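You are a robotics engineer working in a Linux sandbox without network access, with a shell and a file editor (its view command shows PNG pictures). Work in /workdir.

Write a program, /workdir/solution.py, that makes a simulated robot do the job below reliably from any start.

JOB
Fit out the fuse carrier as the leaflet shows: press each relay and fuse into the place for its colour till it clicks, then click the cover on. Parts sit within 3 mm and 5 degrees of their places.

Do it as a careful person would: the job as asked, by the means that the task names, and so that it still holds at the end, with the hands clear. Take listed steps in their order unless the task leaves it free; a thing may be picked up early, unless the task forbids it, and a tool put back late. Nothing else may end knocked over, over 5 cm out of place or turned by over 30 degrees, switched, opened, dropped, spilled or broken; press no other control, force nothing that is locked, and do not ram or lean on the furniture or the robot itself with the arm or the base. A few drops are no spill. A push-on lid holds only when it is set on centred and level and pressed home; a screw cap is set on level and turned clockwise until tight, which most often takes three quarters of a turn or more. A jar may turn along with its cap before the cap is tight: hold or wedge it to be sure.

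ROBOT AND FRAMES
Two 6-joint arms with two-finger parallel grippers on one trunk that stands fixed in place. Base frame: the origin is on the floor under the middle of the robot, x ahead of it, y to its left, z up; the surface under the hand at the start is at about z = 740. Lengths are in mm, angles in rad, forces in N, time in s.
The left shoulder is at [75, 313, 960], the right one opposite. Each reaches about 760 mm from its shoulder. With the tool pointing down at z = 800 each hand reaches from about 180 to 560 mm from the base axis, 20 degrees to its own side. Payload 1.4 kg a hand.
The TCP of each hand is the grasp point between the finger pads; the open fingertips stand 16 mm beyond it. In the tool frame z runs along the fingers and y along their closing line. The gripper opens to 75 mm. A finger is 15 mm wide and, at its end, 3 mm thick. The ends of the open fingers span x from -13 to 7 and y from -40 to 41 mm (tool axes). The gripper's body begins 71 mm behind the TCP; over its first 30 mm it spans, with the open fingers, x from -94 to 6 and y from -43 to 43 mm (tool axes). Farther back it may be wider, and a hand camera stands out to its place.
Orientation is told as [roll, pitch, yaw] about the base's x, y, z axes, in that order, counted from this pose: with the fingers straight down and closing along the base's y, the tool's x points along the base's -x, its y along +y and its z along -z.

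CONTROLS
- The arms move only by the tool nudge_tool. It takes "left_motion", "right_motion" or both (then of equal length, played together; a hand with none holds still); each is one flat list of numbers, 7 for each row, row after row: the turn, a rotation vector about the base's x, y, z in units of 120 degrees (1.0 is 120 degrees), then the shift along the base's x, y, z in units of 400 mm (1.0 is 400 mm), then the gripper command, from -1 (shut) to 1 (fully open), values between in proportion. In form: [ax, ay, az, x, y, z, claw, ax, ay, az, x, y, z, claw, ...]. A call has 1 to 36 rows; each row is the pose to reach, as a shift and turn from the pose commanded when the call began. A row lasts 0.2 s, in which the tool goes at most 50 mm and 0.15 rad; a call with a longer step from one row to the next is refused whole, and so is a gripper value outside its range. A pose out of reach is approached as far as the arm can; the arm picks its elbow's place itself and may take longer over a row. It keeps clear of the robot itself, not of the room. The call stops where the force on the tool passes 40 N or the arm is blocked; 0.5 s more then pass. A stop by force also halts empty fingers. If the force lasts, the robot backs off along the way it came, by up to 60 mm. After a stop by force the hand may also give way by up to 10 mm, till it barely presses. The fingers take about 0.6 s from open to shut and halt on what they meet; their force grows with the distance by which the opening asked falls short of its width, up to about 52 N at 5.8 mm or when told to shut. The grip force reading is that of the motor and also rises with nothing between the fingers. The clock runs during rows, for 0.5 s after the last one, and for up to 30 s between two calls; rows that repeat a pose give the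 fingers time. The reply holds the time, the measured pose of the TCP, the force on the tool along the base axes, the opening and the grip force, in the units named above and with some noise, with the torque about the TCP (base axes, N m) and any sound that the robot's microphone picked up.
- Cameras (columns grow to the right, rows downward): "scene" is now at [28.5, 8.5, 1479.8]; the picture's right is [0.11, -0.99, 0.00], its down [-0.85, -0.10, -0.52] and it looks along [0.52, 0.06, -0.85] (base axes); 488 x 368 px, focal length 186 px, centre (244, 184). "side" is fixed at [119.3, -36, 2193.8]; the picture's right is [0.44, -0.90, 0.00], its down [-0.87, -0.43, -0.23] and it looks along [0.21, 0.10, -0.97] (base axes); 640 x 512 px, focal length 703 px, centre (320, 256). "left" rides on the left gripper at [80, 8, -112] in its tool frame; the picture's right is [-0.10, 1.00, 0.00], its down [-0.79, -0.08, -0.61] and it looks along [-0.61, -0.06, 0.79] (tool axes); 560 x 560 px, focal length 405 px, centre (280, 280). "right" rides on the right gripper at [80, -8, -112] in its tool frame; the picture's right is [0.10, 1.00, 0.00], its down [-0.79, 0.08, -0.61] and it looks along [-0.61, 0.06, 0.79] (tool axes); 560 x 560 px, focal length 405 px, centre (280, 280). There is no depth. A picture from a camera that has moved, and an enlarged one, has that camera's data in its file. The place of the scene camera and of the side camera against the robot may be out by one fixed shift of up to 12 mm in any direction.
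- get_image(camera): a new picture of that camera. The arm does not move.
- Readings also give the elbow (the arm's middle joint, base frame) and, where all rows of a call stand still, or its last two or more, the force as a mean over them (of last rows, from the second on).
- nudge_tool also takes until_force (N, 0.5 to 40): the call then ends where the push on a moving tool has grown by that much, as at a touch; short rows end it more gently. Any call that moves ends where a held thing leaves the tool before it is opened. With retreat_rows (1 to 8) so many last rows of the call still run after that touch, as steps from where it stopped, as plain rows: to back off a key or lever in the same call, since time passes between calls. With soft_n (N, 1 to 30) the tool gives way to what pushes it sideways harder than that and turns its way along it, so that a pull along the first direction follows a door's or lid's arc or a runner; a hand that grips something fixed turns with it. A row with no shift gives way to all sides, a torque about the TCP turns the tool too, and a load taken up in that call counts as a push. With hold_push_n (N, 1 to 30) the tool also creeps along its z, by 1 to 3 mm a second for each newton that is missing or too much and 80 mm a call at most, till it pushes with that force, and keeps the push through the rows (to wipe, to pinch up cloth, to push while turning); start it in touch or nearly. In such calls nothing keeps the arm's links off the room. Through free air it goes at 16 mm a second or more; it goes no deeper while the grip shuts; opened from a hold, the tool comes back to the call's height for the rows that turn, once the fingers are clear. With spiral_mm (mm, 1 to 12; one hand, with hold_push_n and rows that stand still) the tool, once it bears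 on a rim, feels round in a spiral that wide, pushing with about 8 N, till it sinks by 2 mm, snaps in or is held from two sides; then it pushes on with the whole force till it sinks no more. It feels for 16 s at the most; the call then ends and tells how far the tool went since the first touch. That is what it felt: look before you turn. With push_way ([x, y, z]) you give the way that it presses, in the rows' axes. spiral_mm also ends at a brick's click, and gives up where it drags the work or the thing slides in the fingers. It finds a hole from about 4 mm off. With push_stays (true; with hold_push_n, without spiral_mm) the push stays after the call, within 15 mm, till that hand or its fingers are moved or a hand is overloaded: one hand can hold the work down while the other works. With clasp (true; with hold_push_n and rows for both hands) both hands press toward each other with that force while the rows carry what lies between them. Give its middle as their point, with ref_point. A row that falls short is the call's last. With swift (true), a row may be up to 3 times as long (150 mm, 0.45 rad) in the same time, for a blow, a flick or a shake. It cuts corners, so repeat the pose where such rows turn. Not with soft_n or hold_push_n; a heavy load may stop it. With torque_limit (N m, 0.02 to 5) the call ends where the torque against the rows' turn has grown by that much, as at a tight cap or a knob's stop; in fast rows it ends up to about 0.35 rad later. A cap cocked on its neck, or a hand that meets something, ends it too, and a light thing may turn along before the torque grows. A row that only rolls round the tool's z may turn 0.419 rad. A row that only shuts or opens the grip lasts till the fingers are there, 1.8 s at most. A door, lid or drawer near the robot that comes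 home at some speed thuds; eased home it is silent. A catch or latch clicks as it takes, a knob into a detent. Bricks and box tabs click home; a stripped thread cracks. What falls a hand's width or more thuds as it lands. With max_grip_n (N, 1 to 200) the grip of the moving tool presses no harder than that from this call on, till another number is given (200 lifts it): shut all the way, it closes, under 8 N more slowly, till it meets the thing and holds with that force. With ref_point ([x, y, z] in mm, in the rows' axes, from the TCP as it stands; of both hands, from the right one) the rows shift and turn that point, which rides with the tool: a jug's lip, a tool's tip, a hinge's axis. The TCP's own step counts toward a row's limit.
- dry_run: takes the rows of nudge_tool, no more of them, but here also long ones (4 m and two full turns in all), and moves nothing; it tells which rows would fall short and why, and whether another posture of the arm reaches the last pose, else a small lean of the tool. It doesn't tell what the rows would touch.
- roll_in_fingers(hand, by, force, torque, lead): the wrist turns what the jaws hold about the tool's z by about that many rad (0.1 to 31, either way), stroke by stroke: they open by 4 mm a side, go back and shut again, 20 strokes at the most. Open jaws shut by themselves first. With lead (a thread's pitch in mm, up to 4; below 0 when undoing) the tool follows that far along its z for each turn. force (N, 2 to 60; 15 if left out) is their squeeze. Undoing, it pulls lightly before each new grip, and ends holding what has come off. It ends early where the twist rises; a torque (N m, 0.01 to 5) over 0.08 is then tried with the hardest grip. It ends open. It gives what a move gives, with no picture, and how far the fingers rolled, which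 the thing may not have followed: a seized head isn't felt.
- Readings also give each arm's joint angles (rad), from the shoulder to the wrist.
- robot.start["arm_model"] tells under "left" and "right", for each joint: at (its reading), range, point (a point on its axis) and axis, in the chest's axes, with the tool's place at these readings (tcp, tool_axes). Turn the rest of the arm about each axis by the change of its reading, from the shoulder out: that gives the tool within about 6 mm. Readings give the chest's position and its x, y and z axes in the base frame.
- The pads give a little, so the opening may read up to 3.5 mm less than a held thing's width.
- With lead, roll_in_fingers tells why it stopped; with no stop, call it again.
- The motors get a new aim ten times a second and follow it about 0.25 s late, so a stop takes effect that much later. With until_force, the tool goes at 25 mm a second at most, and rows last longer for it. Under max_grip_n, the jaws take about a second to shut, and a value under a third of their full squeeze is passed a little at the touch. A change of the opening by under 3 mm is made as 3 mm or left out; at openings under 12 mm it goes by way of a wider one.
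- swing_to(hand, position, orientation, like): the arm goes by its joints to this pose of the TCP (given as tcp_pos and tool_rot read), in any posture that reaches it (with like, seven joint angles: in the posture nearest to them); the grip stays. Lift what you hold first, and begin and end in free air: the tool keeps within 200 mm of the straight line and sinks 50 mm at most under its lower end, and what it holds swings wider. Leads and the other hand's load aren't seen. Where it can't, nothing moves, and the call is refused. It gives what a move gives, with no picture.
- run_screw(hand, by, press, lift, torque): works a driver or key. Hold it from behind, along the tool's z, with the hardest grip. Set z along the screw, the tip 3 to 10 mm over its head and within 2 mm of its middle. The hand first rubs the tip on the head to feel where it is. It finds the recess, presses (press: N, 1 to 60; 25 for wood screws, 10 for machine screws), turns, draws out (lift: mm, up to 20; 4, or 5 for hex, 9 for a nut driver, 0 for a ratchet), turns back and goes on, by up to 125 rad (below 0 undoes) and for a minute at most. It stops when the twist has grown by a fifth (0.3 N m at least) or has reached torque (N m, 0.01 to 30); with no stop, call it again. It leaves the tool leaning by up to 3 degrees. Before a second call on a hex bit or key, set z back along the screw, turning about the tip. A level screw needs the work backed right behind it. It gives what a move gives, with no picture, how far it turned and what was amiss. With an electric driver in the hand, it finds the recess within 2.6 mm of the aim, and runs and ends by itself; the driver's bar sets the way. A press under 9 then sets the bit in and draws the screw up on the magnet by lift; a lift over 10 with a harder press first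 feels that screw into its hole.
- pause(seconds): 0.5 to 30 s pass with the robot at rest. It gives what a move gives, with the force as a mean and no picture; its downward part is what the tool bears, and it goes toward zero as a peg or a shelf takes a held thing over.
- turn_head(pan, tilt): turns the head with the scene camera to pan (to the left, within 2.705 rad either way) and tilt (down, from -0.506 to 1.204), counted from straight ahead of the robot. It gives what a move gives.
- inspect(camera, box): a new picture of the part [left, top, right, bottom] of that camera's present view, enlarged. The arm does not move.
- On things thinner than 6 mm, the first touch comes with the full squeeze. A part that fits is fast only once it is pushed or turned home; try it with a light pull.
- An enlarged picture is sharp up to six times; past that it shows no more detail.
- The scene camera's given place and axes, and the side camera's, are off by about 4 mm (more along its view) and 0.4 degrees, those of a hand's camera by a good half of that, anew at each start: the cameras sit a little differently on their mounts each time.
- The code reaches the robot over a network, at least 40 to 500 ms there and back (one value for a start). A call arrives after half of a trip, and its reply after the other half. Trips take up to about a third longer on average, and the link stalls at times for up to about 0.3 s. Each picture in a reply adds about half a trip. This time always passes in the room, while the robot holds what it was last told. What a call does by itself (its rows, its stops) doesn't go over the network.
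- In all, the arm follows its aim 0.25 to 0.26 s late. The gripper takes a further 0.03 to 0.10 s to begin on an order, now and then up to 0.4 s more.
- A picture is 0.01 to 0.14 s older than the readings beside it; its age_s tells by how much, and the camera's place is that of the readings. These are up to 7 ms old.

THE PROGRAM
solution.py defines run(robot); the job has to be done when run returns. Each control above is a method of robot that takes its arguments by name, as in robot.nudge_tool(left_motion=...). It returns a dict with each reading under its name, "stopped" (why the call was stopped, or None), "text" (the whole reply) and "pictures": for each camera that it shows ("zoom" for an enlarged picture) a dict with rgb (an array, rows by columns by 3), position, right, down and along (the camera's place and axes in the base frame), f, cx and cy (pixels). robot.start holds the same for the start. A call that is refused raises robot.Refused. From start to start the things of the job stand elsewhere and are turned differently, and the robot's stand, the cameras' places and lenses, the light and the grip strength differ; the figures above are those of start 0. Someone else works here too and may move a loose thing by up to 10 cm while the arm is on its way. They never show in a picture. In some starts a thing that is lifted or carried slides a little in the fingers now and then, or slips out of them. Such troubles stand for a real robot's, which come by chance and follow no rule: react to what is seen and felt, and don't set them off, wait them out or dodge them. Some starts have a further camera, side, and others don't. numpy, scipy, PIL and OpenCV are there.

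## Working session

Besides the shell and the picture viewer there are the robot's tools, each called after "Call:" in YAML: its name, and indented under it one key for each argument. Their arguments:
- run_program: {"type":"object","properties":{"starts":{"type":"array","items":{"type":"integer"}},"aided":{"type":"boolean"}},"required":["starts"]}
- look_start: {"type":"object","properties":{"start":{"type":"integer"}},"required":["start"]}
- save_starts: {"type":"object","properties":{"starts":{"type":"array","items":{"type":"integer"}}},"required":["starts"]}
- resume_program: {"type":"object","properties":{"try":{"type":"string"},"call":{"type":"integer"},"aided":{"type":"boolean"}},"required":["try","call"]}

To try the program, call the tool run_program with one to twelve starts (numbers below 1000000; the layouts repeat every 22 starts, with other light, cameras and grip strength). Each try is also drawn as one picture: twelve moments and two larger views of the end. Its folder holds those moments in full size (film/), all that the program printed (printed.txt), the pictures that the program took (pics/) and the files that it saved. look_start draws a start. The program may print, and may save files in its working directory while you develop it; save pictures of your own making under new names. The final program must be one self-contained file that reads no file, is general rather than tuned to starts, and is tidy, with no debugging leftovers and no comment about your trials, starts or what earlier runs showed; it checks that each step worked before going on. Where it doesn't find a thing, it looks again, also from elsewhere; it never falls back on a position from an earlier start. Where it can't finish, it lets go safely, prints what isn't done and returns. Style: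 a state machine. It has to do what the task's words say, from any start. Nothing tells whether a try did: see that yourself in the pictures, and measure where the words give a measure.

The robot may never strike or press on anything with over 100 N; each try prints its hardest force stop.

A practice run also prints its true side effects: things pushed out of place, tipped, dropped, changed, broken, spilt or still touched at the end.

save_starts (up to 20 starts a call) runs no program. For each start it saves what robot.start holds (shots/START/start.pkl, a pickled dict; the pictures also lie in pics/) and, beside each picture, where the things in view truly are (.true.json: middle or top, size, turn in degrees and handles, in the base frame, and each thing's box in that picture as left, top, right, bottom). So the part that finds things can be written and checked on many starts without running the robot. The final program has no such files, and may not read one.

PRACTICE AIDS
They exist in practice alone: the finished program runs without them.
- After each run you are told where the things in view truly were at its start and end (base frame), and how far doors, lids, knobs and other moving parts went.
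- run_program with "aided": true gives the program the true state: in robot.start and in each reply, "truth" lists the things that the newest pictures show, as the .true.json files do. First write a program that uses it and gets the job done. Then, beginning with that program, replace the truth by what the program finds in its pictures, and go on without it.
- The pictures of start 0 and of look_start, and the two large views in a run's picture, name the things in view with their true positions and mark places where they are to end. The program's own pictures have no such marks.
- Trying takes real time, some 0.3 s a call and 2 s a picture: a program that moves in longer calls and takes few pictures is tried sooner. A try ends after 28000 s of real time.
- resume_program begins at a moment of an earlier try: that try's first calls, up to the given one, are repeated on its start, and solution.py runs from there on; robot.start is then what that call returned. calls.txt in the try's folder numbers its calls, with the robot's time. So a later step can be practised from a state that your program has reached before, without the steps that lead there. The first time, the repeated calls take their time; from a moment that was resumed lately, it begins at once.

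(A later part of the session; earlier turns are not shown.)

```bash
cd /workdir && sed -n 298,410p src/l_job.py
```

```text
                joints = self.planner.vantage(arm, calibration.carrier[:3, 3], distances, liking)
                if joints is None or len(views) > 24:
                    raise Setback("too few views of the carrier")
                self.travel(arm, joints)
                view = rig.look(arm.name)
                views.append(view)
                postures.append(joints)
                rough = len(sightings) < 3
                guess = match_carrier(view, calibration.carrier, 60 if rough else 20)
                seen = fit_carrier(view, guess, spread_of(30, 0.2), rough=rough)
                if seen is not None:
                    calibration.add(arm, view, seen)
            tips = find_fingertips([view.rgb for view in views], views[0], arm.drawn_mount, arm.width)
            if tips is not None:
                trace("tips", place(arm.drawn_mount, tips), place(arm.mount, tips))
                calibration.fingertips[arm.name] = tips
            rig.balance_on_table(views[3:], scene.table, scene.solids())
            self.park(arm)
        calibration.solve()
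        trace("calibrated", calibration.carrier[:3, 3], [(a.errors[0] / DEG, a.errors[3, :3]) for a in rig.arms])
        self.calibration = calibration  # DEV
        scene.carrier_moved(calibration.carrier)
        self.align_head()
        self.calibrated = True
        return State.READ_LEAFLET

    def read_leaflet(self):
        scene = self.scene
        for leaflet in scene.all_of(LEAFLET):
            view = self.rig.look("scene", place(leaflet.frame @ PLAN_ON_LEAFLET, 1.5 * PLAN.corners))
            if colours := read_plan(view, leaflet.frame):
                scene.sockets = [Socket(f"K{k + 1}", RELAY, colours[k], shift(spot), 0)
                                 for k, spot in enumerate(RELAY_PLACES)]
                scene.sockets += [Socket(f"F{k + 1}", FUSE, colours[len(RELAY_PLACES) + k], shift(spot), 1 + k // 4)
                                  for k, spot in enumerate(FUSE_PLACES)]
                scene.sockets.append(Socket("cover", COVER, "dark", shift(COVER_SEAT * EZ), 3))
                scene.things = [t for t in scene.things if t.shape not in RESTS or scene.wants(t.shape, t.colour)]
                return State.CHOOSE
        self.turn_head()
        self.align_head()
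        self.survey()
        raise Setback("the leaflet can't be read")

    def choose(self):
        """Take the next place in the leaflet's order, and the thing for it that is easiest to get.

        A part that lies on the carrier or close behind it is fetched first, as seated ones would hem it in.
        """
        scene = self.scene
        if self.rig.popped:
            self.rig.popped = False
            for socket in scene.sockets[-1:] if scene.sockets[-1].filled else scene.sockets:
                socket.home, socket.doubted, socket.presses = False, socket.filled, 0
        undone = sorted((s for s in scene.sockets if not s.home), key=lambda s: (s.step, self.effort[s] // PATIENCE))
        if not undone:
            return State.FINISH
        self.survey()
        for socket in sorted(undone, key=lambda s: s.shape is RELAY):
            for thing in scene.all_of(socket.shape, socket.colour):
                if scene.by_carrier(thing) and not socket.filled and self.effort[socket] < PATIENCE:
                    self.socket, self.thing = socket, thing
                    return State.APPROACH
        self.socket = socket = undone[0]
        if socket.filled:
            return State.CHECK
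        things = scene.all_of(socket.shape, socket.colour)
        if not things:
            return State.SEARCH
        steps = self.planner.steps_to_go(socket)
        self.thing = min(things, key=lambda t: min(self.planner.pick(t, steps)[1], 9) + t.setbacks - 4 * t.support)
        return State.APPROACH

    def search(self):
        """Look with the hands' cameras where the head can't see."""
        scene, socket = self.scene, self.socket
        spots = list(place(scene.carrier, [(-90, 85, -35), (90, 85, -35), (0, 0, 0), (-170, 0, -35), (170, 0, -35)]))
        spots += [thing.middle + 40 * EX for thing in scene.things if thing.shape in RACKS + [COVER]]
        spots += list(corners((220, 420, 620), (-550, -200, 200, 550), scene.table))
        for spot in np.roll(spots, -socket.looks, 0):
            socket.looks += 1
            arm = min(self.rig.arms, key=lambda a: length(spot - a.base))
            self.park(self.rig.other(arm))
            joints = self.planner.vantage(arm, spot, (240, 380), lambda _, sights: -4 * sights[:, 2])
            if joints is not None:
                self.travel(arm, joints)
                scene.rediscover(self.rig.look(arm.name), socket.colour, self.blockers(arm.name))
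                if things := scene.all_of(socket.shape, socket.colour):
                    self.thing = things[0]
                    return State.APPROACH
        raise Setback(f"no {socket.colour} {socket.shape.name} is to be seen")

    def approach(self):
        """Bring a hand up to the thing and look at it from there, till plan and sight agree."""
        thing, scene, planner = self.thing, self.scene, self.planner
        steps = planner.steps_to_go(self.socket)
        for leeway in (7, 11, 15, 19):
            reach = planner.pick(thing, steps)[0]
            if reach is None or thing.setbacks >= 3:
                reach = planner.drag(thing, steps) or reach
            if reach is None:
                scene.forget(thing)
                raise Setback("the thing is out of reach")
            self.reach = reach
            arm, tool = reach.arm, thing.frame @ reach.grip
            trace("  reach", arm.name, thing.colour, thing.middle, reach.opening, Grips(thing.shape, reach.grip[None]).angle / DEG)
            self.park(self.rig.other(arm))
            arm.opening = reach.opening
            self.travel(arm, planner.lookout(arm, tool, thing))
            view = self.look_at(arm.name, thing.shape, thing.frame, 22)
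            fit = scene.examine(view, thing, self.blockers(arm.name))
            if fit is None:
                scene.forget(thing)
                scene.discover(self.rig.look(arm.name), self.blockers(arm.name))
```

```bash
cd /workdir && cat src/j_scene.py
```

```text
# ---------------------------------------------------------------- the scene

TABLE_HEIGHT = 740.0   # roughly; the carrier gives the exact height
COVER_SEAT = -8.0
CARRIER_SOLIDS = [Solid.around(np.vstack([corners((-124.7, 124.7), (-57.2, 57.2), 0),
                                          corners((-130, 130), (-63, 63), (-9, -CARRIER_HEIGHT))])),
                  Solid.block(153.5, 70, -CARRIER_HEIGHT, 4 - CARRIER_HEIGHT)]
BOLTS = [Solid.block(6, 6, 4, 10).at(shift(spot)) for spot in corners((-143, 143), (-52, 52), -CARRIER_HEIGHT)]
TRUNK = [Solid.around(corners((-150, 150), (-400, 400), (860, 902))),
         Solid.around(corners((-90, 90), (-90, 90), (900, 1600)))]
NEAR_TRUNK = [solid.grown(22) for solid in TRUNK]
WORK_AREA = corners((150, 900), (-760, 760), TABLE_HEIGHT)
# The patch by which each large thing is found: its colour, the picture's gain, and its least and most area in mm2.
# With more gain, the cover's handle stands apart from its tinted walls.
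TELLTALES = [(LEAFLET, "paper", 1, 2e4, 9e5), (RACKS[0], "wood", 1, 3e3, 4e4), (RACKS[1], "wood", 1, 2e3, 4e4),
             (COVER, "dark", 1, 400, 3000), (COVER, "dark", 1.3, 400, 3000)]


@dataclass(eq=False)
class Thing:
    shape: Shape
    colour: str
    frame: np.ndarray
    support: float = 1.0
    setbacks: int = 0

    @property
    def middle(self):
        return place(self.frame, self.shape.middle)

    def solids(self):
        return [LEAFLET_STAND.at(self.frame)] if self.shape is LEAFLET else self.shape.solids(self.frame)

    def top_spots(self):
        """Where a fingertip can bear on it from above, first over its middle."""
        column = self.middle + np.outer(np.arange(0, 25, 0.25), EZ)
        spots = column[self.solids()[0].distance(column) < 0.01][-1:]
        if self.shape is COVER:
            spots = np.vstack([spots, place(self.frame, corners((-100, 100), 0, COVER.low[2]))])
        return spots


@dataclass(eq=False)
class Socket:
    """A place on the carrier, with the part that the leaflet asks for and its step there."""
    name: str
    shape: Shape
    colour: str
    seat: np.ndarray
    step: int
    filled: bool = False    # a part stands in it
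    clicked: bool = False
    home: bool = False      # and that part has been seen to sit right
    doubted: bool = False   # it may have come unlatched since
    looks: int = 0
    landings: int = 0
    presses: int = 0
    dead_ends: list = field(default_factory=list)   # the arms and grips with which its part had to be laid down

    def depth(self, frame):
        """How far all of the part's blades, or its whole rim, are in at a pose in the carrier's frame."""
        points = self.shape.corners
        return -place(frame, points[points[:, 2] < points[:, 2].min() + 0.1])[:, 2].max()

    def holds(self, frame):
        """Whether a pose in the carrier's frame is that of a part that is home."""
        miss = offset_between(self.seat, frame)
        return self.depth(frame) > self.depth(self.seat) - 2 and length(miss[:2]) < 2 and length(miss[3:]) < 4 * DEG


class Scene:
    """Where everything is, as last seen."""

    def __init__(self, carrier):
        self.carrier = carrier
        self.things = []     # all that lies loose
        self.sockets = []
        self.dismissed = []  # patches of colour that turned out to be no part
        self.refuted = []    # things that a close look didn't bear out
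        self.overview = None

    @property
    def table(self):
        return self.carrier[2, 3] - CARRIER_HEIGHT

    def all_of(self, shape, colour=None):
        return [thing for thing in self.things if thing.shape is shape and colour in (None, thing.colour)]

    def due(self, socket):
        return all(other.home for other in self.sockets if other.step < socket.step)

    def wants(self, shape, colour):
        return any((s.shape, s.colour, s.filled) == (shape, colour, False) for s in self.sockets)

    def seated(self, colour=None):
        return [s.shape.body.at(self.carrier @ s.seat) for s in self.sockets if s.filled and colour in (None, s.colour)]

    def carrier_moved(self, carrier):
        """Calibration has found the carrier's true pose; all that was seen beside it goes along."""
        for thing in self.things:
            thing.frame = carrier @ inverse(self.carrier) @ thing.frame
        self.carrier = carrier

    def forget(self, thing):
        self.things.remove(thing)
        self.refuted.append(thing)
        self.dismissed.clear()

    def solids(self, but=None):
        """All that stands on the table, but for one thing or the part in one socket."""
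        out = [solid.at(self.carrier) for solid in CARRIER_SOLIDS + BOLTS]
        for socket in self.sockets:
            if socket.filled and socket is not but:
                out += socket.shape.solids(self.carrier @ socket.seat)[:2]
        for thing in self.things:
            if thing is not but:
                out += thing.solids()
        return out

    def obstacles(self, but=None):
        return self.solids(but) + NEAR_TRUNK + [Solid.block(3000, 3000, self.table - 300, self.table)]

    def tops(self):
        """The bodies on whose flat tops a part can come to lie."""
        return ([solid.at(self.carrier) for solid in CARRIER_SOLIDS]
                + [thing.solids()[-1] for thing in self.things if thing.shape in RACKS + [COVER]])

    def level_under(self, point):
        levels = [top.corners[:, 2].max() for top in self.tops()]
        return max([self.table] + [level for level, top in zip(levels, self.tops())
                                   if top.distance(np.r_[point[:2], level - 1]) < 0])

    def by_carrier(self, thing):
        """Whether a relay or fuse lies on the carrier or close behind it."""
        spots = vectors(thing.middle[0] - np.array([0, 55]), thing.middle[1], self.table + 20)
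        return thing.shape in RESTS and self.tops()[0].distance(spots).min() < 0

    def at_hand(self, point):
        """Whether a point lies in the work area, and near enough to the carrier to belong to this job."""
        inside = abs(point - WORK_AREA.mean(0)) < np.ptp(WORK_AREA, axis=0) / 2 + 60 * EX
        return inside[:2].all() and abs(place(inverse(self.carrier), point)[0]) < 620

    def bare(self, points, view=None):
        """Whether a view, or else the head's last one, shows bare table under each point."""
        view = view or self.overview
        pixels = view.pixels(points * (1, 1, 0) + EZ * self.table)
        colours = sample(view.rgb, pixels[..., None, :] + corners((-2, 0, 2), (-2, 0, 2), 0)[:, :2]).mean(-2)
        return view.shows(pixels) & (likeness(colours.reshape(1, -1, 3), "table").reshape(points.shape[:-1]) > 0.5)

    def on_table(self, view, spot, blockers):
        """Whether a spot is mostly surrounded by table and by the things known to be on it."""
        ring = spot + place(turn(2, np.arange(16) * np.pi / 8), 48 * EX)
        ring = ring[view.shows(view.pixels(ring)) & ~hidden_by(blockers, ring, view.eye, 0)]
        return len(ring) > 4 and (self.bare(ring, view) | hidden_by(self.solids(), ring, view.eye, 5)).mean() > 0.55

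    def settled(self, shape, frame, view):
        """A seen pose made level if it nearly is, and put onto what bears it; from afar, along the line of sight."""
        middle = place(frame, shape.middle)
        up = frame[:3, :3] @ np.round(frame[2, :3])
        if up[2] > np.cos(4 * DEG) * length(up):
            frame = shift(middle) @ from_twist(np.r_[0, 0, 0, np.cross(up, EZ)]) @ shift(-middle) @ frame
        levels = [self.table, self.level_under(middle) if shape in RESTS else self.table]
        rise = min((level - place(frame, shape.corners)[:, 2].min() for level in levels), key=abs)
        way = view.eye - middle if view.camera == "scene" else EZ
        return shift(way * np.clip(rise, -5, 5) / way[2]) @ frame

    def without_seated(self, view, colour):
        """A view with the seated parts of a colour blanked out, so that they aren't taken for loose ones."""
        bodies = self.seated(colour)
        if colour not in HUES or not bodies:
            return view
        coloured = (likeness(blur(view.rgb, 1), colour) > 0.3) * view.outline([body.grown(12) for body in bodies])
        labels = cv2.connectedComponents(coloured)[1]
        blank = coloured * np.isin(labels, labels[view.outline(bodies) > 0])
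        return replace(view, free=1 - cv2.dilate(blank, np.ones((5, 5))))

    def print_shown(self, view, blockers, but=None):
        """For each point of the carrier's print: whether it shows, and whether nothing known keeps it from showing."""
        points, blockers = place(self.carrier, PRINT_POINTS), self.solids(but)[len(CARRIER_SOLIDS):] + blockers
        due = view.shows(view.pixels(points)) & ~hidden_by(blockers, points, view.eye, 2)
        return find_print(view, self.carrier, 1.5)[0], due

    def print_clues(self, view, blockers, but):
        """The points of the carrier's print, each with how much it speaks for something lying in front of it."""
        shown, due = self.print_shown(view, blockers, but)
        clarity = (shown & due).sum() / (due.sum() + 1)
        return list(zip(place(self.carrier, PRINT_POINTS[due]), np.where(shown[due], -1, clarity ** 2)))

    def vetted(self, view, shape, colour, fit, blockers, but):
        """A part on the carrier hides the print. That alone tells a black one from the carrier."""
        behind = hidden_by([shape.body.at(fit.frame)], place(self.carrier, PRINT_POINTS), view.eye, -2)
        if shape not in RESTS or not behind.any():
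            return fit
        shown, due = self.print_shown(view, blockers, but)
        if (due & behind).sum() < (5 if colour == "black" else 12):
            return fit
        hides = 1 - shown[due & behind].mean()
        if colour == "black":
            fit = replace(fit, score=fit.score + 20 * hides, fill=1.0)
        return replace(fit, score=fit.score - 60 * (hides < 0.5), fill=min(hides, fit.fill))

    def maskers(self, colour, level, but):
        """The bodies that may hide a thing on this level or, if it has no bright colour, be taken for it."""
        return [solid for solid in self.solids(but) if colour not in HUES or solid.corners[:, 2].max() > level + 3]

    def identify(self, view, pixel, shapes, colour, blockers, but=None):
        """Which of these shapes fits best at a pixel, and its fit."""
        fits, clues = {}, self.print_clues(view, blockers, but) if colour == "black" else []
        for shape in shapes:
            levels, leaning = {self.table}, False
            spot = view.on_level(pixel, self.table + shape.middle[2])
            if shape in RESTS:
                levels = {top.corners[:, 2].max() for top in self.tops()} | levels
                levels = [z for z in levels if self.level_under(view.on_level(pixel, z + 8)) == z] or [self.table]
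                spot = view.on_level(pixel, min(levels) + 8)
                leaning = clearance(self.solids(but), spot - 4 * EZ) < shape.radius
            for level in levels:
                patch = Patch(view, spot, 1.3 * shape.radius + 16, colour, self.maskers(colour, level, but) + blockers)
                poses = lying_poses(shape, view, pixel, level, leaning)
                fit = best_of(self.vetted(view, shape, colour, fit, blockers, but)
                              for fit in patch.search(shape, poses, self.looseness(shape), clues=clues))
                if shape not in RESTS:
                    fit = patch.refine(shape, fit.frame, self.looseness(shape), 0.08 * shape.radius)
                fits[fit.score - 0.3 * level] = shape, fit   # things lie behind others more often than on them
        return fits[max(fits)]

    @staticmethod
    def looseness(shape):
        tilt = 0.06 if shape in RESTS else 0.003
        return spread_of((0.2 * shape.radius, 0.2 * shape.radius, 1.5), (tilt, tilt, 0.3))

    def refit(self, view, thing, blockers):
        """Look for a known thing near where it was."""
        shape = thing.shape
        others = self.maskers(thing.colour, place(thing.frame, shape.corners)[:, 2].min(), thing)
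        patch = Patch(view, thing.middle, 1.3 * shape.radius + 16, thing.colour, others + blockers)
        fit = patch.refine(shape, thing.frame, self.looseness(shape), 3 + 0.02 * shape.radius)
        return self.vetted(view, shape, thing.colour, fit, blockers, thing)

    def update(self, view, blockers):
        """Follow the known things in a wide view, drop those that have gone, and find the others."""
        for thing in list(self.things):
            if view.shows(view.pixels(thing.middle)):
                fit = self.refit(view, thing, blockers)
                if fit.shown > 0.35 and (fit.support < 0.3 or fit.fill < 0.35):
                    trace("gone", thing.shape.name, thing.colour, thing.middle, fit.support, fit.fill, fit.shown)
                    self.things.remove(thing)
                    self.dismissed.clear()
                elif fit.shown > 0.7 and length(place(fit.frame, thing.shape.middle) - thing.middle) > 4:
                    thing.frame = self.settled(thing.shape, fit.frame, view)
        self.discover(view, blockers)

    def rediscover(self, view, colour, blockers):
        """Make out anew the loose parts of one colour in a hand's view, and any others that aren't known."""
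        self.things = [t for t in self.things if t.colour != colour or not view.shows(view.pixels(t.middle))
                       or hidden_by(blockers + self.solids(t), t.middle, view.eye, 0)]
        self.dismissed.clear()
        self.discover(view, blockers)

    def examine(self, view, thing, blockers):
        """The fit of a known thing in a close view, however it lies there now; None if it has gone."""
        view = self.without_seated(view, thing.colour)
        fit = self.refit(view, thing, blockers)
        shown = fit.shown
        if fit.support < 0.7 or shown < 0.7:
            _, other = self.identify(view, view.pixels(thing.middle), [thing.shape], thing.colour, blockers, thing)
            fit = other if other.score > fit.score + 3 and (other.fill > 0.5 or other.score > 20) else fit
        trace("  examined", fit.score, fit.support, fit.fill, fit.shown)
        if fit.support > 0.4 and fit.support + fit.fill > 0.75 and fit.shown > 0.2:
            return fit
        if shown < 0.35:
            raise Setback("the thing is hidden from here")
        return None

    def discover(self, view, blockers):
        """Find the things in a view that aren't known yet."""
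        smooth = blur(view.rgb, 1)
        for shape, colour, gain, least, most in TELLTALES:
            if not self.all_of(shape):
                for pixel in self.unexplained(view, gain * smooth, colour, least, most, blockers)[:8]:
                    if self.adopt(view, pixel, [shape], colour, blockers):
                        break
        for colour in BRIGHT_COLOURS:
            rest = self.without_seated(view, colour)
            shapes = [shape for shape in RESTS if self.wants(shape, colour)] or list(RESTS)
            for pixel in self.unexplained(rest, smooth, colour, 60, 3500, blockers):
                self.adopt(rest, pixel, shapes, colour, blockers)
        for pixel in self.unexplained(view, smooth, "dark", 150, 3500, blockers) + self.print_gap(view, blockers):
            self.adopt(view, pixel, [RELAY], "black", blockers)

    def print_gap(self, view, blockers):
        """The pixel, if there is one, where something unknown hides the carrier's print from the head's camera."""
        spots = corners(np.arange(-120, 121, 4), np.arange(-56, 65, 4), 0)
        shown, due = self.print_shown(view, blockers)
        missing = (cdist(spots, PRINT_POINTS) < 16) @ (due * np.where(shown, -0.5, 1))
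        if view.camera != "scene" or missing.max() < 4:
            return []
        return [view.pixels(place(self.carrier, spots[missing.argmax()]))]

    def unexplained(self, view, smooth, colour, least, most, blockers):
        """Pixels in the work area with a patch of a colour that no known thing accounts for."""
        if colour in BRIGHT_COLOURS:
            known = self.seated(colour) + [t.solids()[0] for t in self.things
                                           if t.colour == colour or t.shape is LEAFLET]
        else:
            known = self.solids()
        mask = (likeness(smooth, colour) > 0.5) & (view.outline([s.grown(2) for s in known] + blockers) == 0)
        mask &= view.free is None or view.free > 0
        side = max(2, round({"paper": 6, "dark": 5}.get(colour, 2) * view.scale(self.carrier[:3, 3])))
        mask = cv2.morphologyEx(mask.astype(np.uint8), cv2.MORPH_OPEN, np.ones((min(side, 15),) * 2))
        if colour == "paper":
            mask = cv2.morphologyEx(mask, cv2.MORPH_CLOSE, np.ones((min(3 * side, 45),) * 2))
        level = self.table + (LEAFLET.middle[2] if colour == "paper" else 10)
        return [pixel for pixel in blobs(view, mask, least, most, EZ * level)
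                if self.at_hand(view.on_level(pixel, level))]

    def adopt(self, view, pixel, shapes, colour, blockers):
        """Take what lies at a pixel into the scene if it has one of these shapes."""
        ray = view.on_level(pixel, self.table)
        if any(kind == (shapes, colour) and length(ray - spot) < 5 for kind, spot in self.dismissed):
            return False
        if shapes[0] in RESTS and not self.on_table(view, view.on_level(pixel, self.table + 8), blockers):
            return False
        shape, fit = self.identify(view, pixel, shapes, colour, blockers)
        thing = Thing(shape, colour, self.settled(shape, fit.frame, view), fit.support)
        ruled_out = [t.solids()[0] for t in self.refuted
                     if view.camera == "scene" and (t.shape, t.colour) == (shape, colour)]
        mistaken = next((t for t in self.things if t.colour == colour and t.shape in RESTS and view.camera != "scene"
                         and length(t.middle - thing.middle) < 30), None)
        good = (fit.support > 0.48 and fit.fill > (0.2 if fit.score > 150 else 0.5) and fit.shown > 0.2
                and fit.score > 30 * fit.shown and clearance(self.solids(mistaken) + ruled_out, thing.middle) > -2.5
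                and not hidden_by(blockers, thing.middle, view.eye, 0))
        trace("  found" if good else "  no", shape.name, colour, thing.middle, fit.score, fit.support, fit.fill, fit.shown)
        if good:
            self.things = [t for t in self.things if t is not mistaken] + [thing]
        else:
            self.dismissed.append(((shapes, colour), ray))
        return good
```

```bash
cd /workdir && cat src/c_vision.py src/f_sight.py; cat dev/pano.py dev/rev_data.py
```

```text
# ---------------------------------------------------------------- pictures

@dataclass
class View:
    """A picture with its camera's data. The frame is the camera's calibrated pose."""
    camera: str
    rgb: np.ndarray
    focal: float
    centre: np.ndarray
    frame: np.ndarray
    free: np.ndarray = None   # 1 where the robot doesn't block the picture

    @property
    def eye(self):
        return self.frame[:3, 3]

    @property
    def size(self):
        return np.array(self.rgb.shape[1::-1])

    def pixels(self, points):
        local = (points - self.eye) @ self.frame[:3, :3]
        return local[..., :2] / np.maximum(local[..., 2:], 1) * self.focal + self.centre

    def rays(self, pixels):
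        flat = (np.asarray(pixels) - self.centre) / self.focal
        return unit(vectors(flat[..., 0], flat[..., 1], 1) @ self.frame[:3, :3].T)

    def on_level(self, pixels, height):
        rays = self.rays(pixels)
        return self.eye + rays * (height - self.eye[2]) / np.minimum(rays[..., 2:], -1e-3)

    def scale(self, point):
        """Pixels to the mm at a point."""
        return self.focal / max((point - self.eye) @ self.frame[:3, 2], 1)

    def around(self, point, radius, scale):
        """The part of the picture within a radius of a point, at no more than this many pixels to the mm."""
        factor = min(scale / self.scale(point), 2.0)
        side = 2 * int(radius * self.scale(point) * factor) + 1
        corner = self.pixels(point) * factor - side // 2
        warp = np.column_stack([np.eye(2) * factor, -corner])
        free = np.ones(self.rgb.shape[:2], np.uint8) if self.free is None else self.free
        rgb = cv2.warpAffine(blur(self.rgb, max(0.5 / factor, 0.5)), warp, (side, side),
                             borderMode=cv2.BORDER_REPLICATE)
        return View(self.camera, rgb, self.focal * factor, self.centre * factor - corner, self.frame,
                    cv2.warpAffine(free, warp, (side, side), flags=cv2.INTER_NEAREST))

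    def outline(self, solids):
        """A mask of where the bodies lie in the picture."""
        mask = np.zeros(self.rgb.shape[:2], np.uint8)
        for solid in solids:
            points = solid.corners[(solid.corners - self.eye) @ self.frame[:3, 2] > 5]
            if len(points) > 2:
                hull = cv2.convexHull(np.round(np.clip(self.pixels(points), -2e4, 2e4) * 16).astype(np.int32))
                cv2.fillConvexPoly(mask, hull, 1, cv2.LINE_8, 4)
        return mask

    def shows(self, pixels):
        inside = ((pixels > 1) & (pixels < self.size - 2)).all(-1)
        return inside if self.free is None else inside & (sample(self.free, pixels) > 0)


def sample(image, pixels):
    """An image's values between its pixels."""
    count = int(np.prod(pixels.shape[:-1]))
    spots = np.zeros((count // 512 + 1, 512, 2), np.float32)
    spots.reshape(-1, 2)[:count] = np.clip(pixels.reshape(-1, 2), -9, 9000)
    values = cv2.remap(image, spots, None, cv2.INTER_LINEAR, borderMode=cv2.BORDER_REPLICATE)
    return values.reshape((-1,) + image.shape[2:])[:count].reshape(pixels.shape[:-1] + image.shape[2:])


def blur(image, sigma):
    return cv2.GaussianBlur(image.astype(np.float32), (0, 0), sigma)


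def across(view, points, directions):
    """Pixels of points on lines, and the unit normals of those lines in the picture."""
    pixels = view.pixels(points)
    along = unit(view.pixels(points + directions) - pixels)
    return pixels, along[..., ::-1] * (1, -1)


@dataclass
class Matches:
    """Model points, each with the line in a picture on which it was found."""
    view: View
    points: np.ndarray
    pixels: np.ndarray
    normals: np.ndarray
    weights: np.ndarray
    worth: np.ndarray = None   # the weights that perfect edges would have

    def misses(self, frames):
        gaps = ((self.view.pixels(place(frames, self.points)) - self.pixels) * self.normals).sum(-1)
        return gaps / self.view.scale(frames.reshape(-1, 4, 4)[0, :3, 3])


PROBE = np.array([0.05, 0.05, 0.05, 1e-3, 1e-3, 1e-3])


def fit_pose(frame, matches, tolerance, expected, spread):
    """Robustly fit a pose to matches, held near an expected pose by a 6 x 6 spread."""
    hold = np.linalg.inv(spread)
    weights = np.concatenate([m.weights for m in matches])
    for _ in range(3):
        frames = moved(frame, np.vstack([np.zeros(6), np.diag(PROBE)]))
        misses = np.hstack([m.misses(frames) for m in matches]) / tolerance
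        trust = np.sqrt(weights) / (1 + misses[0] ** 2)
        errors = np.hstack([misses * trust, offset_between(expected, frames) @ hold.T])
        slopes = (errors[1:] - errors[0]).T
        frame = moved(frame, -np.linalg.lstsq(slopes, errors[0], rcond=None)[0] * PROBE)
    return frame


def spread_of(shifts, turns, axes=np.eye(4)):
    """How far a pose may be off along and about the axes of a frame."""
    out = np.zeros((6, 6))
    out[:3, :3], out[3:, 3:] = axes[:3, :3] * shifts, axes[:3, :3] * turns
    return out


def find_fingertips(pictures, view, mount, width):
    """The point midway between the open fingertips, in the hand camera's frame."""
    light = np.percentile([p.mean(-1) for p in pictures], 80, axis=0).astype(np.float32)
    model = View(view.camera, view.rgb, view.focal, view.centre, mount)
    tips = FINGER_CORNER + np.outer((-1, 1), EY) * (width / 2 + 1.5)
    rays = []
    for pixel in model.pixels(tips):
        columns, rows = np.meshgrid(np.arange(-32, 32, 0.25), np.arange(-30, 40, 0.25))
        spots = pixel + np.stack([columns, rows], -1)
        patch = sample(light, spots)
        labels = cv2.connectedComponents((patch < np.percentile(patch, [5, 70]).mean()).astype(np.uint8))[1]
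        finger = labels == np.bincount(labels[-1], minlength=2)[1:].argmax() + 1
        top = np.argmax(finger.sum(1) >= 12)
        end = slice(top + 8, top + 24)
        rays.append(model.rays([spots[end][finger[end]][:, 0].mean(), spots[top, 0, 1]]))
    ranges = np.linalg.lstsq(np.column_stack([-rays[0], rays[1]]), tips[1] - tips[0], rcond=None)[0]
    middle = model.eye + ranges @ rays / 2
    skew = length(ranges[1] * rays[1] - ranges[0] * rays[0] - (tips[1] - tips[0]))
    if not (skew < 1.5 and length(middle - FINGER_CORNER) < 18):
        return None
    return place(inverse(mount), middle)
# ------------------------------------------------------- recognising things
# Pictures are balanced so that the table has TABLE_COLOUR.

TABLE_COLOUR = np.array([180.0, 169.0, 144.0])
HUES = {"red": (2, 11, 0.3), "orange": (21, 8, 0.3), "yellow": (49, 9, 0.4), "green": (131, 35, 0.25),
        "blue": (222, 35, 0.33), "wood": (33, 5.5, 0.32)}   # hue and its tolerance in degrees, least saturation
BRIGHT_COLOURS = ("red", "orange", "yellow", "green", "blue")


def balanced(rgb, balance):
    """A picture with its colour cast taken out. Where red is burnt out, it is made up from green and blue."""
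    red, green, blue = cv2.split(np.float32(rgb * balance))
    burnt = np.clip((blur(rgb[..., 0], 0.7) - 244) / 8, 0, 1)
    likely = np.maximum(1.38 * green - 0.38 * blue, 245 - 0.65 * blue)   # for the table or yellow, and for orange
    return np.dstack([red + burnt * np.maximum(likely - red, 0), green, blue])


def likeness(rgb, colour):
    """How much each pixel looks like a colour, from 0 to 1."""
    def above(value, limit, softness):
        return np.clip(0.5 + (value - limit) / softness, 0, 1)

    hue, saturation, value = cv2.split(cv2.cvtColor(np.float32(rgb / TABLE_COLOUR[0]), cv2.COLOR_RGB2HSV))
    warmth = (rgb[..., 0] - rgb[..., 2]) / (rgb.max(-1) + 1)
    if colour == "black":
        glossy = 0.75 * above(0.07, warmth, 0.06) * above(0.9, value, 0.1)
        return np.maximum(above(0.47, value, 0.15), glossy) * above(0.38, saturation, 0.1)
    if colour == "dark":
        return above(0.55, value, 0.15) * above(0.38, saturation, 0.1)
    if colour == "paper":
        return above(0.14, warmth, 0.05) * above(value, 0.55, 0.1) * above(0.2, saturation, 0.1)
    if colour == "table":
        return above(warmth, 0.14, 0.05) * above(0.32, saturation, 0.06) * above(value, 0.45, 0.1)
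    middle, tolerance, least = HUES[colour]
    return (above(tolerance, abs((hue - middle + 180) % 360 - 180), 3) * above(saturation, least, 0.1)
            * above(value, 0.16, 0.08))


def blobs(view, mask, least, most, point):
    """The middles of a mask's patches whose areas, in mm2 near a point's level, lie in a range."""
    _, _, boxes, middles = cv2.connectedComponentsWithStats(mask.astype(np.uint8))
    areas = [area / view.scale(view.on_level(middle, point[2])) ** 2 if area > 5 else 0
             for area, middle in zip(boxes[1:, 4], middles[1:])]
    return [middles[1 + i] for i in np.argsort(areas)[::-1] if least < areas[i] < most]


@dataclass
class Fit:
    """A pose found in a picture."""
    frame: np.ndarray
    score: float     # for ranking rival poses in the same picture
    support: float   # the share of the edges that were found
    fill: float      # the share of the body that has its colour
    shown: float     # the share of the edges that aren't hidden


def best_of(fits):
    return max(fits, key=lambda fit: fit.score)


class Patch:
    """The part of a picture round one thing, made ready for matching a shape."""

    def __init__(self, view, point, radius, colour, blockers, pixels=170):
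        self.source = view, point, radius, colour
        self.view = view = view.around(point, radius, pixels / radius)
        self.scale = view.scale(point)
        self.grain = 1 / min(self.scale, self.source[0].scale(point))   # the finest detail, in mm
        self.blockers = [solid for solid in blockers if view.outline([solid]).any()]
        known = view.outline(self.blockers) > 0
        self.own = likeness(blur(view.rgb, 0.7), colour)
        foreign = 1 - likeness(blur(view.rgb, 0.7), "table")
        self.layers = np.log(view.rgb + 25) / 0.08
        self.judged = (view.free > 0) & ~known
        if colour in HUES:
            self.judged |= (view.free > 0) & (self.own > 0.5)
            self.layers = np.dstack([self.layers, 3 * self.own])
            foreign = np.clip(foreign - self.own, 0, 1)
        if colour == "dark":   # round the cover's handle, the table may show through
            foreign = np.maximum(foreign, 0.5)
        self.votes = np.dstack([2 * self.own - 1, foreign - 0.5]) * self.judged[..., None]

    def match(self, shape, frame, reach):
        """Look for each of a shape's edges up to `reach` mm to either side of where it should be."""
        view, worth = self.view, shape.edges_seen(self.view, frame)
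        seen = np.flatnonzero(worth)
        points = place(frame, shape.points[seen])
        seen = seen[view.shows(view.pixels(points)) & ~hidden_by(self.blockers, points, view.eye, 0)]
        pixels, normals = across(view, place(frame, shape.points[seen]), shape.directions[seen] @ frame[:3, :3].T)
        span = max(reach, 1.5 * self.grain) * self.scale
        count = int(np.clip(span / 0.5, 3, 16))
        offsets = np.arange(-count - 1, count + 2) * span / count
        spots = pixels[:, None] + offsets[:, None] * normals[:, None]
        stride = normals[:, None] * max(span / count, 0.9 * self.grain * self.scale)
        contrast = length(sample(self.layers, spots + stride) - sample(self.layers, spots - stride))
        before, here, after = contrast[:, :-2], contrast[:, 1:-1], contrast[:, 2:]
        strength = here ** 2 / (here ** 2 + 1) * ((here >= before) & (here > after))
        peak = (strength * here ** 0.2 * np.exp(-0.7 * (offsets[1:-1] / span) ** 2)).argmax(1)
        before, here, after, strength = (a[np.arange(len(peak)), peak] for a in (before, here, after, strength))
        between = np.clip((after - before) / np.maximum(4 * here - 2 * before - 2 * after, 1e-6), -0.5, 0.5)
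        found = pixels + normals * (offsets[peak + 1] + between * span / count)[:, None]
        return Matches(view, shape.points[seen], found, normals, worth[seen] * strength, worth[seen])

    def regions(self, shape, frame):
        """Masks of a shape's body and of the rest of it."""
        body = self.view.outline([shape.body.at(frame)])
        return np.dstack([body, self.view.outline(shape.solids(frame)[1:]) & ~body])

    def judge(self, shape, frame, slack=0.3):
        slack = max(slack, 0.6 * self.grain, 0.006 * shape.radius)
        matches = self.match(shape, frame, 2.5 * slack)
        found = (matches.weights * np.exp(-0.5 * (matches.misses(frame) / slack) ** 2)).sum()
        worth, regions = matches.worth.sum(), self.regions(shape, frame)
        score = (found - 0.4 * worth) + (regions * self.votes).sum() / (2 * shape.spacing * self.scale) ** 2
        body, doubt = (regions[..., 0] > 0) & self.judged, 0.03 * regions[..., 0].sum() + 1
        return Fit(frame, score, found / (worth + 1), (self.own[body].sum() + 0.45 * doubt) / (body.sum() + doubt),
                   worth / shape.edges_seen(self.view, frame).sum())

    def refine(self, shape, frame, spread, reach, expected=None):
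        """Draw a pose onto the edges, looking less and less far for them."""
        expected = frame if expected is None else expected
        for step in np.geomspace(reach, max(0.45, 1.5 * self.grain), 6):
            frame = fit_pose(frame, [self.match(shape, frame, step)], 0.35 * step, expected, spread)
        return self.judge(shape, frame)

    def choose(self, shape, expected, rivals, spread, reach, most):
        """The best fit from an expected pose and from the most promising of its rivals."""
        rivals = sorted(rivals, key=lambda frame: -self.judge(shape, frame, reach / 2).score)[:most]
        return best_of(self.refine(shape, frame, spread, reach) for frame in [expected] + rivals)

    def slide(self, shape, frames, level):
        """Slide each pose over the picture, on its level or at its distance; gives the best places, best first."""
        view = self.view
        slopes = [cv2.Sobel(self.layers, -1, dx, 1 - dx) / 4 for dx in (1, 0)]
        edges = ((slopes[0] + 1j * slopes[1]) ** 2).sum(-1)
        edges *= view.free / (abs(edges) + 6)
        image = np.dstack([self.votes / (2 * shape.spacing * self.scale) ** 2,
                           edges.real, edges.imag]).astype(np.float32)
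        found, reach = [], int((40 + 0.3 * length(shape.high - shape.low)) * self.scale)
        for frame in frames:
            worth = shape.edges_seen(view, frame)
            seen = worth > 0
            pixels, normals = across(view, place(frame, shape.points[seen]), shape.directions[seen] @ frame[:3, :3].T)
            columns, rows = np.clip(np.round(pixels).astype(int), 0, view.size - 1).T
            drawn = np.zeros_like(edges)
            np.add.at(drawn, (rows, columns), worth[seen] * (normals @ (1, 1j)) ** 2)
            template = np.dstack([self.regions(shape, frame), drawn.real, drawn.imag]).astype(np.float32)
            scores = cv2.matchTemplate(image, template[rows.min():rows.max() + 1, columns.min():columns.max() + 1],
                                       cv2.TM_CCORR)
            start = int(columns.min()), int(rows.min())
            _, top, _, corner = cv2.minMaxLoc(scores, cv2.circle(np.zeros(scores.shape, np.uint8), start, reach, 1, -1))
            middle = place(frame, shape.middle)
            pixel = view.pixels(middle) + corner - start
            moved_to = (view.on_level(pixel, middle[2]) if level
                        else view.eye + view.rays(pixel) * length(middle - view.eye))
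            found.append((top - 0.35 * worth.sum(), shift(moved_to - middle) @ frame))
        return [frame for _, frame in sorted(found, key=lambda pair: -pair[0])]

    def search(self, shape, frames, spread, level=True, clues=()):
        """The best fits that can be reached from these poses; `clues` are points, each with a score for hiding it."""
        coarse = Patch(*self.source, self.blockers, pixels=40)
        for point, score in clues:
            if coarse.view.shows(pixel := coarse.view.pixels(point)):
                coarse.votes[round(pixel[1]), round(pixel[0]), 0] += score * (2 * shape.spacing * coarse.scale) ** 2
        return [self.refine(shape, frame, spread, 2.5 * coarse.grain)
                for frame in coarse.slide(shape, frames, level)[:8]]


def lying_poses(shape, view, pixel, level, leaning=False):
    """All the ways in which a thing may lie on a level with its body at a pixel."""
    rests = list(RESTS.get(shape, [np.eye(4)]))
    if leaning:
        rests += [rests[0] @ turn(2, angle * DEG) for angle in (-45, -18, 18, 45)]
        rests += [turn(axis, angle * DEG) for axis in (0, 1) for angle in (22, 47, 71, 109, 133, 158)]
    frames = []
    for rest in rests:
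        yaws = np.arange(0, 180 if abs(rest[2, 2]) > 0.99 else 360, 12 if shape in RESTS else 5) * DEG
        if shape is LEAFLET:
            yaws = heading(view.rays(pixel)) + np.arange(-135, -44, 5) * DEG
        for frame in shape.resting(turn(2, yaws) @ rest, level):
            middle = place(frame, shape.middle)
            frames.append(shift(view.on_level(pixel, middle[2]) - middle) @ frame)
    return frames


def read_plan(view, leaflet):
    """The colours that the leaflet's picture from above gives to K1..K4 and F1..F8."""
    expected = leaflet @ PLAN_ON_LEAFLET
    patch = Patch(view, expected[:3, 3], 100, "dark", [])
    fit = best_of(patch.refine(PLAN, expected @ shift(start), spread_of((10, 10, 8), 0.02, expected), 5)
                  for start in corners((-7, 0, 7), (-7, 0, 7), 0))
    maps = np.dstack([likeness(blur(patch.view.rgb, 0.7), colour) for colour in BRIGHT_COLOURS])
    colours = []
    for spot in np.vstack([RELAY_PLACES, FUSE_PLACES]):
        area = (spot + corners(np.arange(-8, 9), np.arange(-9, 10, 3), 0)) * PLAN_SCALE
        shares = sample(maps, patch.view.pixels(place(fit.frame, area))).mean(0)
        colours.append(BRIGHT_COLOURS[shares.argmax()] if shares.max() > 0.12 else "black")
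    trace("leaflet", fit.support, fit.fill, colours)
    return colours if fit.support > 0.5 and "black" not in colours[len(RELAY_PLACES):] else None
"""Rebuild a head panorama from a run's saved pictures."""
import sys,json,glob,os
from full import *
def pic(f):
    j=json.load(open(f)); j['rgb']=cv2.imread(f[:-4]+'png')[...,::-1].copy(); return j
class Fake:
    class Refused(Exception): pass
    def __init__(s,run,n): s.run,s.n=run,n
    def nxt(s,kind):
        p=pic(f'/workdir/runs/{s.run}/pics/{s.n:03d}_{kind}.json'); s.n+=1; return dict(text='',pictures={kind:p})
    def get_image(s,camera): return s.nxt(camera)
    def inspect(s,camera,box): return s.nxt('zoom')
def scenes(run): return sorted(int(os.path.basename(f).split('_')[0]) for f in glob.glob(f'/workdir/runs/{run}/pics/*_scene.json'))
def pano(run,n):
    rig=Rig.__new__(Rig); rig.robot=Fake(run,n); rig.arms=[]; rig.balance={'scene':np.ones(3)}; rig.head_error=np.eye(4); rig.clicks=0; rig.popped=False
    rig.balance_on_table([rig.picture('scene')],740,[]); rig.robot.n=n
    wide=rig.look('scene'); zoom=4
    px=np.clip(wide.pixels(np.vstack([WORK_AREA,(950,0,1010)])),0,wide.size-1); low=np.floor(px.min(0)); size=tuple(((np.ceil(px.max(0))-low)*zoom).astype(int))
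    whole=View('scene',None,wide.focal*zoom,(wide.centre-low+.5)*zoom-.5,wide.frame)
    def en(v,im):
        k=whole.focal/v.focal; return cv2.warpAffine(im,np.column_stack([np.eye(2)*k,whole.centre-v.centre*k]),size)
    whole.rgb=en(wide,wide.rgb)
    while os.path.exists(f'/workdir/runs/{run}/pics/{rig.robot.n:03d}_zoom.json'):
        v=rig.picture('scene',[0,0,1,1]); ins=en(v,np.ones(v.rgb.shape[:2],np.float32))>.999
        if abs(v.focal/whole.focal-1)>.3 or not ins.any(): break
        sh=en(v,v.rgb)[ins]; whole.rgb[ins]=sh*whole.rgb[ins].mean(0,float)/sh.mean(0,float)
    return whole
import full
np.set_printoptions(precision=2,suppress=True,linewidth=200)
def say(*a):
    if a[0]!='view': print(*[round(float(x),2) if isinstance(x,(float,np.floating)) else x for x in a])
COL=['black','yellow','black','blue','green','yellow','red','orange','blue','green','orange','yellow']
def scene_at(v,c,filled=()):
    sc=Scene(shift((*c[:2],780))@turn(2,(c[2]%180-180)*DEG)); sc.overview=v
    sc.sockets=[Socket(f"K{k+1}",RELAY,COL[k],shift(p),0) for k,p in enumerate(RELAY_PLACES)]+[Socket(f"F{k+1}",FUSE,COL[4+k],shift(p),1+k//4) for k,p in enumerate(FUSE_PLACES)]+[Socket("cover",COVER,"dark",shift(COVER_SEAT*EZ),3)]
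    for k in filled: sc.sockets[k].filled=sc.sockets[k].home=sc.sockets[k].clicked=True
    seen=fit_carrier(v,match_carrier(v,sc.carrier,30),spread_of(20,0.01),sc.seated())
    sc.fix=sc.carrier@inverse(seen); v.frame=sc.fix@v.frame
    return sc
from pano import *
import pickle
L={0:(471,141,104.3),1:(516,-33,94),2:(475,193,95),3:(473,127,103),4:(494,18,92),5:(494,-43,84),6:(555,-78,79),7:(528,-4,105),8:(545,-49,82),9:(500,-52,84),10:(569,66,89),11:(510,12,96),
12:(500,-90,85),13:(479,133,104),14:(501,-138,79),15:(483,178,99),16:(544,26,89),17:(473,-108,78),18:(505,-12,91),19:(481,140,96.5),20:(527,60,100),21:(537,-27,81)}
out=[]
for d in sorted(glob.glob('/workdir/runs/04[789]*')):
    run=os.path.basename(d); s=int(run[9:])
    if s==151: continue
    n=scenes(run)[-1]; v=pano(run,n); c=L[s%22]
    sc=scene_at(pano(run,scenes(run)[4]),c); fix=sc.fix
    for k in range(12): sc.sockets[k].filled=sc.sockets[k].home=sc.sockets[k].clicked=True
    sc.overview=None
    zs=[m for m in range(n-16,n) if os.path.exists(f'{d}/pics/{m}_zoom.json') and json.load(open(f'{d}/pics/{m}_zoom.json'))['position'][2]>1400][-12:]
    rig=Rig.__new__(Rig); rig.robot=Fake(run,n); rig.arms=[]; rig.balance={'scene':np.ones(3)}; rig.head_error=np.eye(4); rig.clicks=0; rig.popped=False
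    rig.balance_on_table([rig.picture('scene')],740,[])
    for k,m in enumerate(zs):
        rig.robot.n=m; rig.lenses={'scene':pic(f'{d}/pics/{n}_scene.json')}; so=sc.sockets[k]
        w=rig.look('scene',place(sc.carrier@so.seat,so.shape.corners)); w.frame=fix@w.frame
        out.append((s,k,sc,w.around(place(sc.carrier@so.seat,so.shape.middle),60,99)))
pickle.dump([(s,k,sc.carrier,w.__dict__) for s,k,sc,w in out],open('/tmp/rev.pkl','wb')); print(len(out),out[0][3].size)
```

```bash
cd /workdir && ls runs | grep 049; cat src/h_robot.py | sed -n 95,291p; grep -n "" runs/049_start148/calls.txt | sed -n '1,3p'; wc -l runs/049_start148/calls.txt
```

```text
049_start144
049_start145
049_start146
049_start147
049_start148
049_start149
049_start150
049_start151
049_start152
049_start153
049_start154
        return lag

    def awkwardness(self, joints):
        """A cost for postures near those that failed and near the joints' ends; infinite beyond the ends."""
        room = np.minimum(joints - JOINT_LOW, JOINT_HIGH - joints)
        cost = np.exp(-np.maximum(room, 0) / (0.1, 0.1, 0.3, 0.1, 0.1, 0.1)).sum(-1)
        cost += sum(0.7 * np.exp(-(length(joints - trouble) / 0.4) ** 2) for trouble in self.troubles)
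        return np.where(room.min(-1) > 0.015, cost, np.inf)

    def strain(self, joints, point, force):
        """How far the soft joints must be aimed past a posture to push straight down at a point."""
        return -force * jacobian(self.stand, joints + self.misreading(joints), point)[2] / STIFFNESS

    @property
    def mount(self):
        return self.drawn_mount @ from_twist(self.errors[3])

    @property
    def stand(self):
        return self.drawn_stand @ from_twist(self.errors[4])


class Rig:
    """The robot's controls, in terms of joint paths and calibrated pictures."""

    def __init__(self, robot):
        self.robot = robot
        self.arms = [Arm(name, robot.start) for name in ("left", "right")]
        self.lenses = dict(robot.start["pictures"])
        self.balance = {camera: np.ones(3) for camera in self.lenses}
        self.head_error = np.eye(4)
        self.reply = robot.start  # DEV
        self.clicks = 0
        self.popped = False   # a seated part has been heard to come unlatched

    def other(self, arm):
        return self.arms[arm is self.arms[0]]

    def call(self, control, **arguments):
        try:
            reply = getattr(self.robot, control)(**arguments)
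        except self.robot.Refused as refusal:
            raise Setback(f"{control} was refused: {refusal}") from refusal
        if "left_tcp_pos" in reply:
            self.reply = reply  # DEV
            for arm in self.arms:
                arm.read(reply)
        self.clicks += any(sound in reply["text"] for sound in ("click", "snap"))
        self.popped |= "pop" in reply["text"].partition("heard")[2]
        return reply

    # Pictures

    def lens(self, camera, frame=None):
        """A camera's whole field of view, as it stands or at a given pose, without a new picture."""
        picture = self.lenses[camera]
        if frame is None:
            arm = next((a for a in self.arms if a.name == camera), None)
            frame = arm.tool @ arm.mount if arm else camera_pose(picture) @ self.head_error
        return View(camera, picture["rgb"], picture["f"], np.array([picture["cx"], picture["cy"]]) - 0.5, frame)

    def picture(self, camera, box=None):
        """A new picture of a camera's view, or of a box in it, with its colour cast taken out."""
        if box is None:
            picture = self.call("get_image", camera=camera)["pictures"][camera]
        else:
            picture = self.call("inspect", camera=camera, box=[round(v) for v in box])["pictures"]["zoom"]
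        view = View(camera, balanced(picture["rgb"], self.balance[camera]), picture["f"],
                    np.array([picture["cx"], picture["cy"]]) - 0.5, camera_pose(picture) @ self.head_error)
        for arm in self.arms:
            if arm.name == camera:
                arm.note_pose(camera_pose(picture) @ inverse(arm.drawn_mount))
                view.frame = arm.tool @ arm.mount
        return view

    def look(self, camera, points=None):
        """A new picture, enlarged as far as still shows the given points, and exposed for the table."""
        box = None
        if points is not None:
            lens = self.lens(camera)
            pixels = np.clip(lens.pixels(points), 0, lens.size)
            size = lens.size * np.clip((np.ptp(pixels, axis=0) / lens.size).max(), 1 / 6, 1)
            corner = np.round(np.clip((pixels.min(0) + pixels.max(0) - size) / 2, 0, lens.size - np.ceil(size)))
            box = np.r_[corner, corner + size]
        view = self.picture(camera, box)
        small = cv2.resize(view.rgb, None, fx=0.2, fy=0.2, interpolation=cv2.INTER_AREA)
        table = small[likeness(small, "table") > 0.5, 1]
        if len(table) > 0.04 * small.size:
            view.rgb *= np.clip(TABLE_COLOUR[1] / np.percentile(table, 60), 0.7, 1.4)
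        trace("view", view, self)
        return view

    def panorama(self, points, zoom=5):
        """One sharp head picture of all these points, put together from enlarged ones."""
        wide = self.look("scene")
        pixels = np.clip(wide.pixels(points), 0, wide.size - 1)
        tile = wide.size // zoom
        low = np.minimum(np.floor(pixels.min(0)), wide.size - tile)
        span = np.maximum(np.ceil(pixels.max(0)) - low, tile)
        size = tuple((span * zoom).astype(int))
        whole = View("scene", None, wide.focal * zoom, (wide.centre - low + 0.5) * zoom - 0.5, wide.frame)

        def enlarged(view, image):
            factor = whole.focal / view.focal
            warp = np.column_stack([np.eye(2) * factor, whole.centre - view.centre * factor])
            return cv2.warpAffine(image, warp, size)

        whole.rgb = enlarged(wide, wide.rgb)
        starts = [np.linspace(0, s - t, int(np.ceil((s - 2) / (t - 2)))) for s, t in zip(span, tile)]
        for corner in np.round(low + np.column_stack(grid(*starts))):
            view = self.picture("scene", np.r_[corner, corner + tile])
            inside = enlarged(view, np.ones(view.rgb.shape[:2], np.float32)) > 0.999
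            sharp = enlarged(view, view.rgb)[inside]
            whole.rgb[inside] = sharp * whole.rgb[inside].mean(0, float) / sharp.mean(0, float)
        trace("view", whole, self)
        return whole

    def balance_on_table(self, views, level, blockers):
        """Set a camera's colour balance from the table in some of its pictures."""
        spots = corners(np.arange(250, 700, 12), np.arange(-450, 450, 12), level)
        colours = np.vstack([sample(blur(view.rgb, 1.5), view.pixels(spots))[
            view.shows(view.pixels(spots)) & ~hidden_by(blockers, spots, view.eye, 12)] for view in views])
        if len(colours) > 20:
            lit = colours[colours.sum(1) >= np.percentile(colours.sum(1), 25)]
            self.balance[views[0].camera] *= TABLE_COLOUR / np.median(lit, axis=0)

    def turn_head(self, pan, tilt):
        self.call("turn_head", pan=float(pan), tilt=float(tilt))
        self.call("pause", seconds=0.5)
        self.lenses["scene"] = self.call("get_image", camera="scene")["pictures"]["scene"]

    # Motion

    def send(self, arm, aims, **options):
        """Aim the joints at each of these in turn; tells why the arm stopped, if it did."""
        rows, last = [], arm.aim
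        for aim in np.clip(aims, JOINT_LOW - (0, 0, 0.08, 0.01, 0, 0.02), JOINT_HIGH + (0, 0, 0, 0.01, 0, 0.02)):
            for count in itertools.count(1):
                stretch = np.linspace(last, aim, count + 1)
                tools = forward(arm.drawn_stand, stretch)
                steps = offset_between(tools[:-1], tools[1:])
                if length(steps[:, :3]).max() < ROW_SHIFT and length(steps[:, 3:]).max() < ROW_TURN:
                    break
            rows.extend(stretch[1:])
            last = aim
        for first in range(0, len(rows), MOST_ROWS):
            batch = np.array(rows[first:first + MOST_ROWS])
            offsets = offset_between(forward(arm.drawn_stand, arm.aim), forward(arm.drawn_stand, batch)) / ROW_UNITS
            claw = np.full(len(batch), np.clip(2 * arm.opening / FULL_OPENING - 1, -1, 1))
            motion = np.column_stack([offsets[:, 3:], offsets[:, :3], claw]).ravel().tolist()
            reply = self.call("nudge_tool", **{arm.name + "_motion": motion}, **options)
            arm.aim = batch[-1]
            if reply["stopped"] or f"{arm.name} hand out of reach" in reply["text"]:
                stopped = reply["stopped"] or "the arm can't go there"
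                trace("  stopped", arm.name, stopped)
                arm.aim = arm.joints
                return stopped
        return None

    def follow(self, arm, path, strain=0.0):
        """Go along a joint path, leading each joint by its lag."""
        path = np.atleast_2d(path)
        steps = np.diff(np.vstack([arm.joints, path]), axis=0)
        ways = list(itertools.accumulate(steps / 0.004, lambda way, step: np.clip(way + step, -1, 1), initial=0))[1:]
        return self.send(arm, path + arm.lag(path, np.array(ways)) + strain)

    def glide(self, arm, tool, pace=8.0, force=0.0):
        """Move the tool in a straight line, `pace` mm a row, bearing down with a force, and ease it to rest."""
        start = arm.tool_at(arm.joints)
        offset = offset_between(start, tool)
        span = max(length(offset[:3]), 150 * length(offset[3:]), 1.0)
        left = [0.0, 0.4]
        while left[-1] < span:
            left.append(left[-1] + min(left[-1] + 0.2, pace))
        tools = moved(start, (1 - np.array(left[-2::-1]) / span)[:, None] * offset)
        path = arm.joints_for(tools)
        strain = [arm.strain(joints, place(at, FINGERTIP), force) for joints, at in zip(path, tools)] if force else 0.0
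        return self.follow(arm, path, strain)

    def push(self, arm, tool, point, force):
        """From a touch, push straight down through a point toward a pose of the tool, and ease off again."""
        rising = np.linspace(0, 1, min(int(force / 1.5) + 2, 16))
        shares = np.r_[rising[1:], 1, 1, rising[:0:-4], 0]
        path = np.tile(arm.joints_for(tool), (len(shares), 1))
        return self.follow(arm, path, np.outer(shares, arm.strain(arm.joints, point, force)))

    def anchor(self, arm):
        """In free air, tell the arm its aim outright, so that shifts count from a known pose again."""
        tool = forward(arm.drawn_stand, arm.aim)
        turned = Rotation.from_matrix((tool @ inverse(POINTING_DOWN))[:3, :3])
        with contextlib.suppress(Setback):
            self.call("swing_to", hand=arm.name, position=tool[:3, 3].tolist(),
                      orientation=turned.as_euler("xyz").tolist(), like=list(arm.posture))

    def set_opening(self, arm, opening, **options):
        arm.opening = opening
        return self.send(arm, [arm.aim], **options)
1:1 3.1 s nudge_tool
2:2 4.1 s swing_to
3:3 7.3 s nudge_tool
1165 runs/049_start148/calls.txt
```

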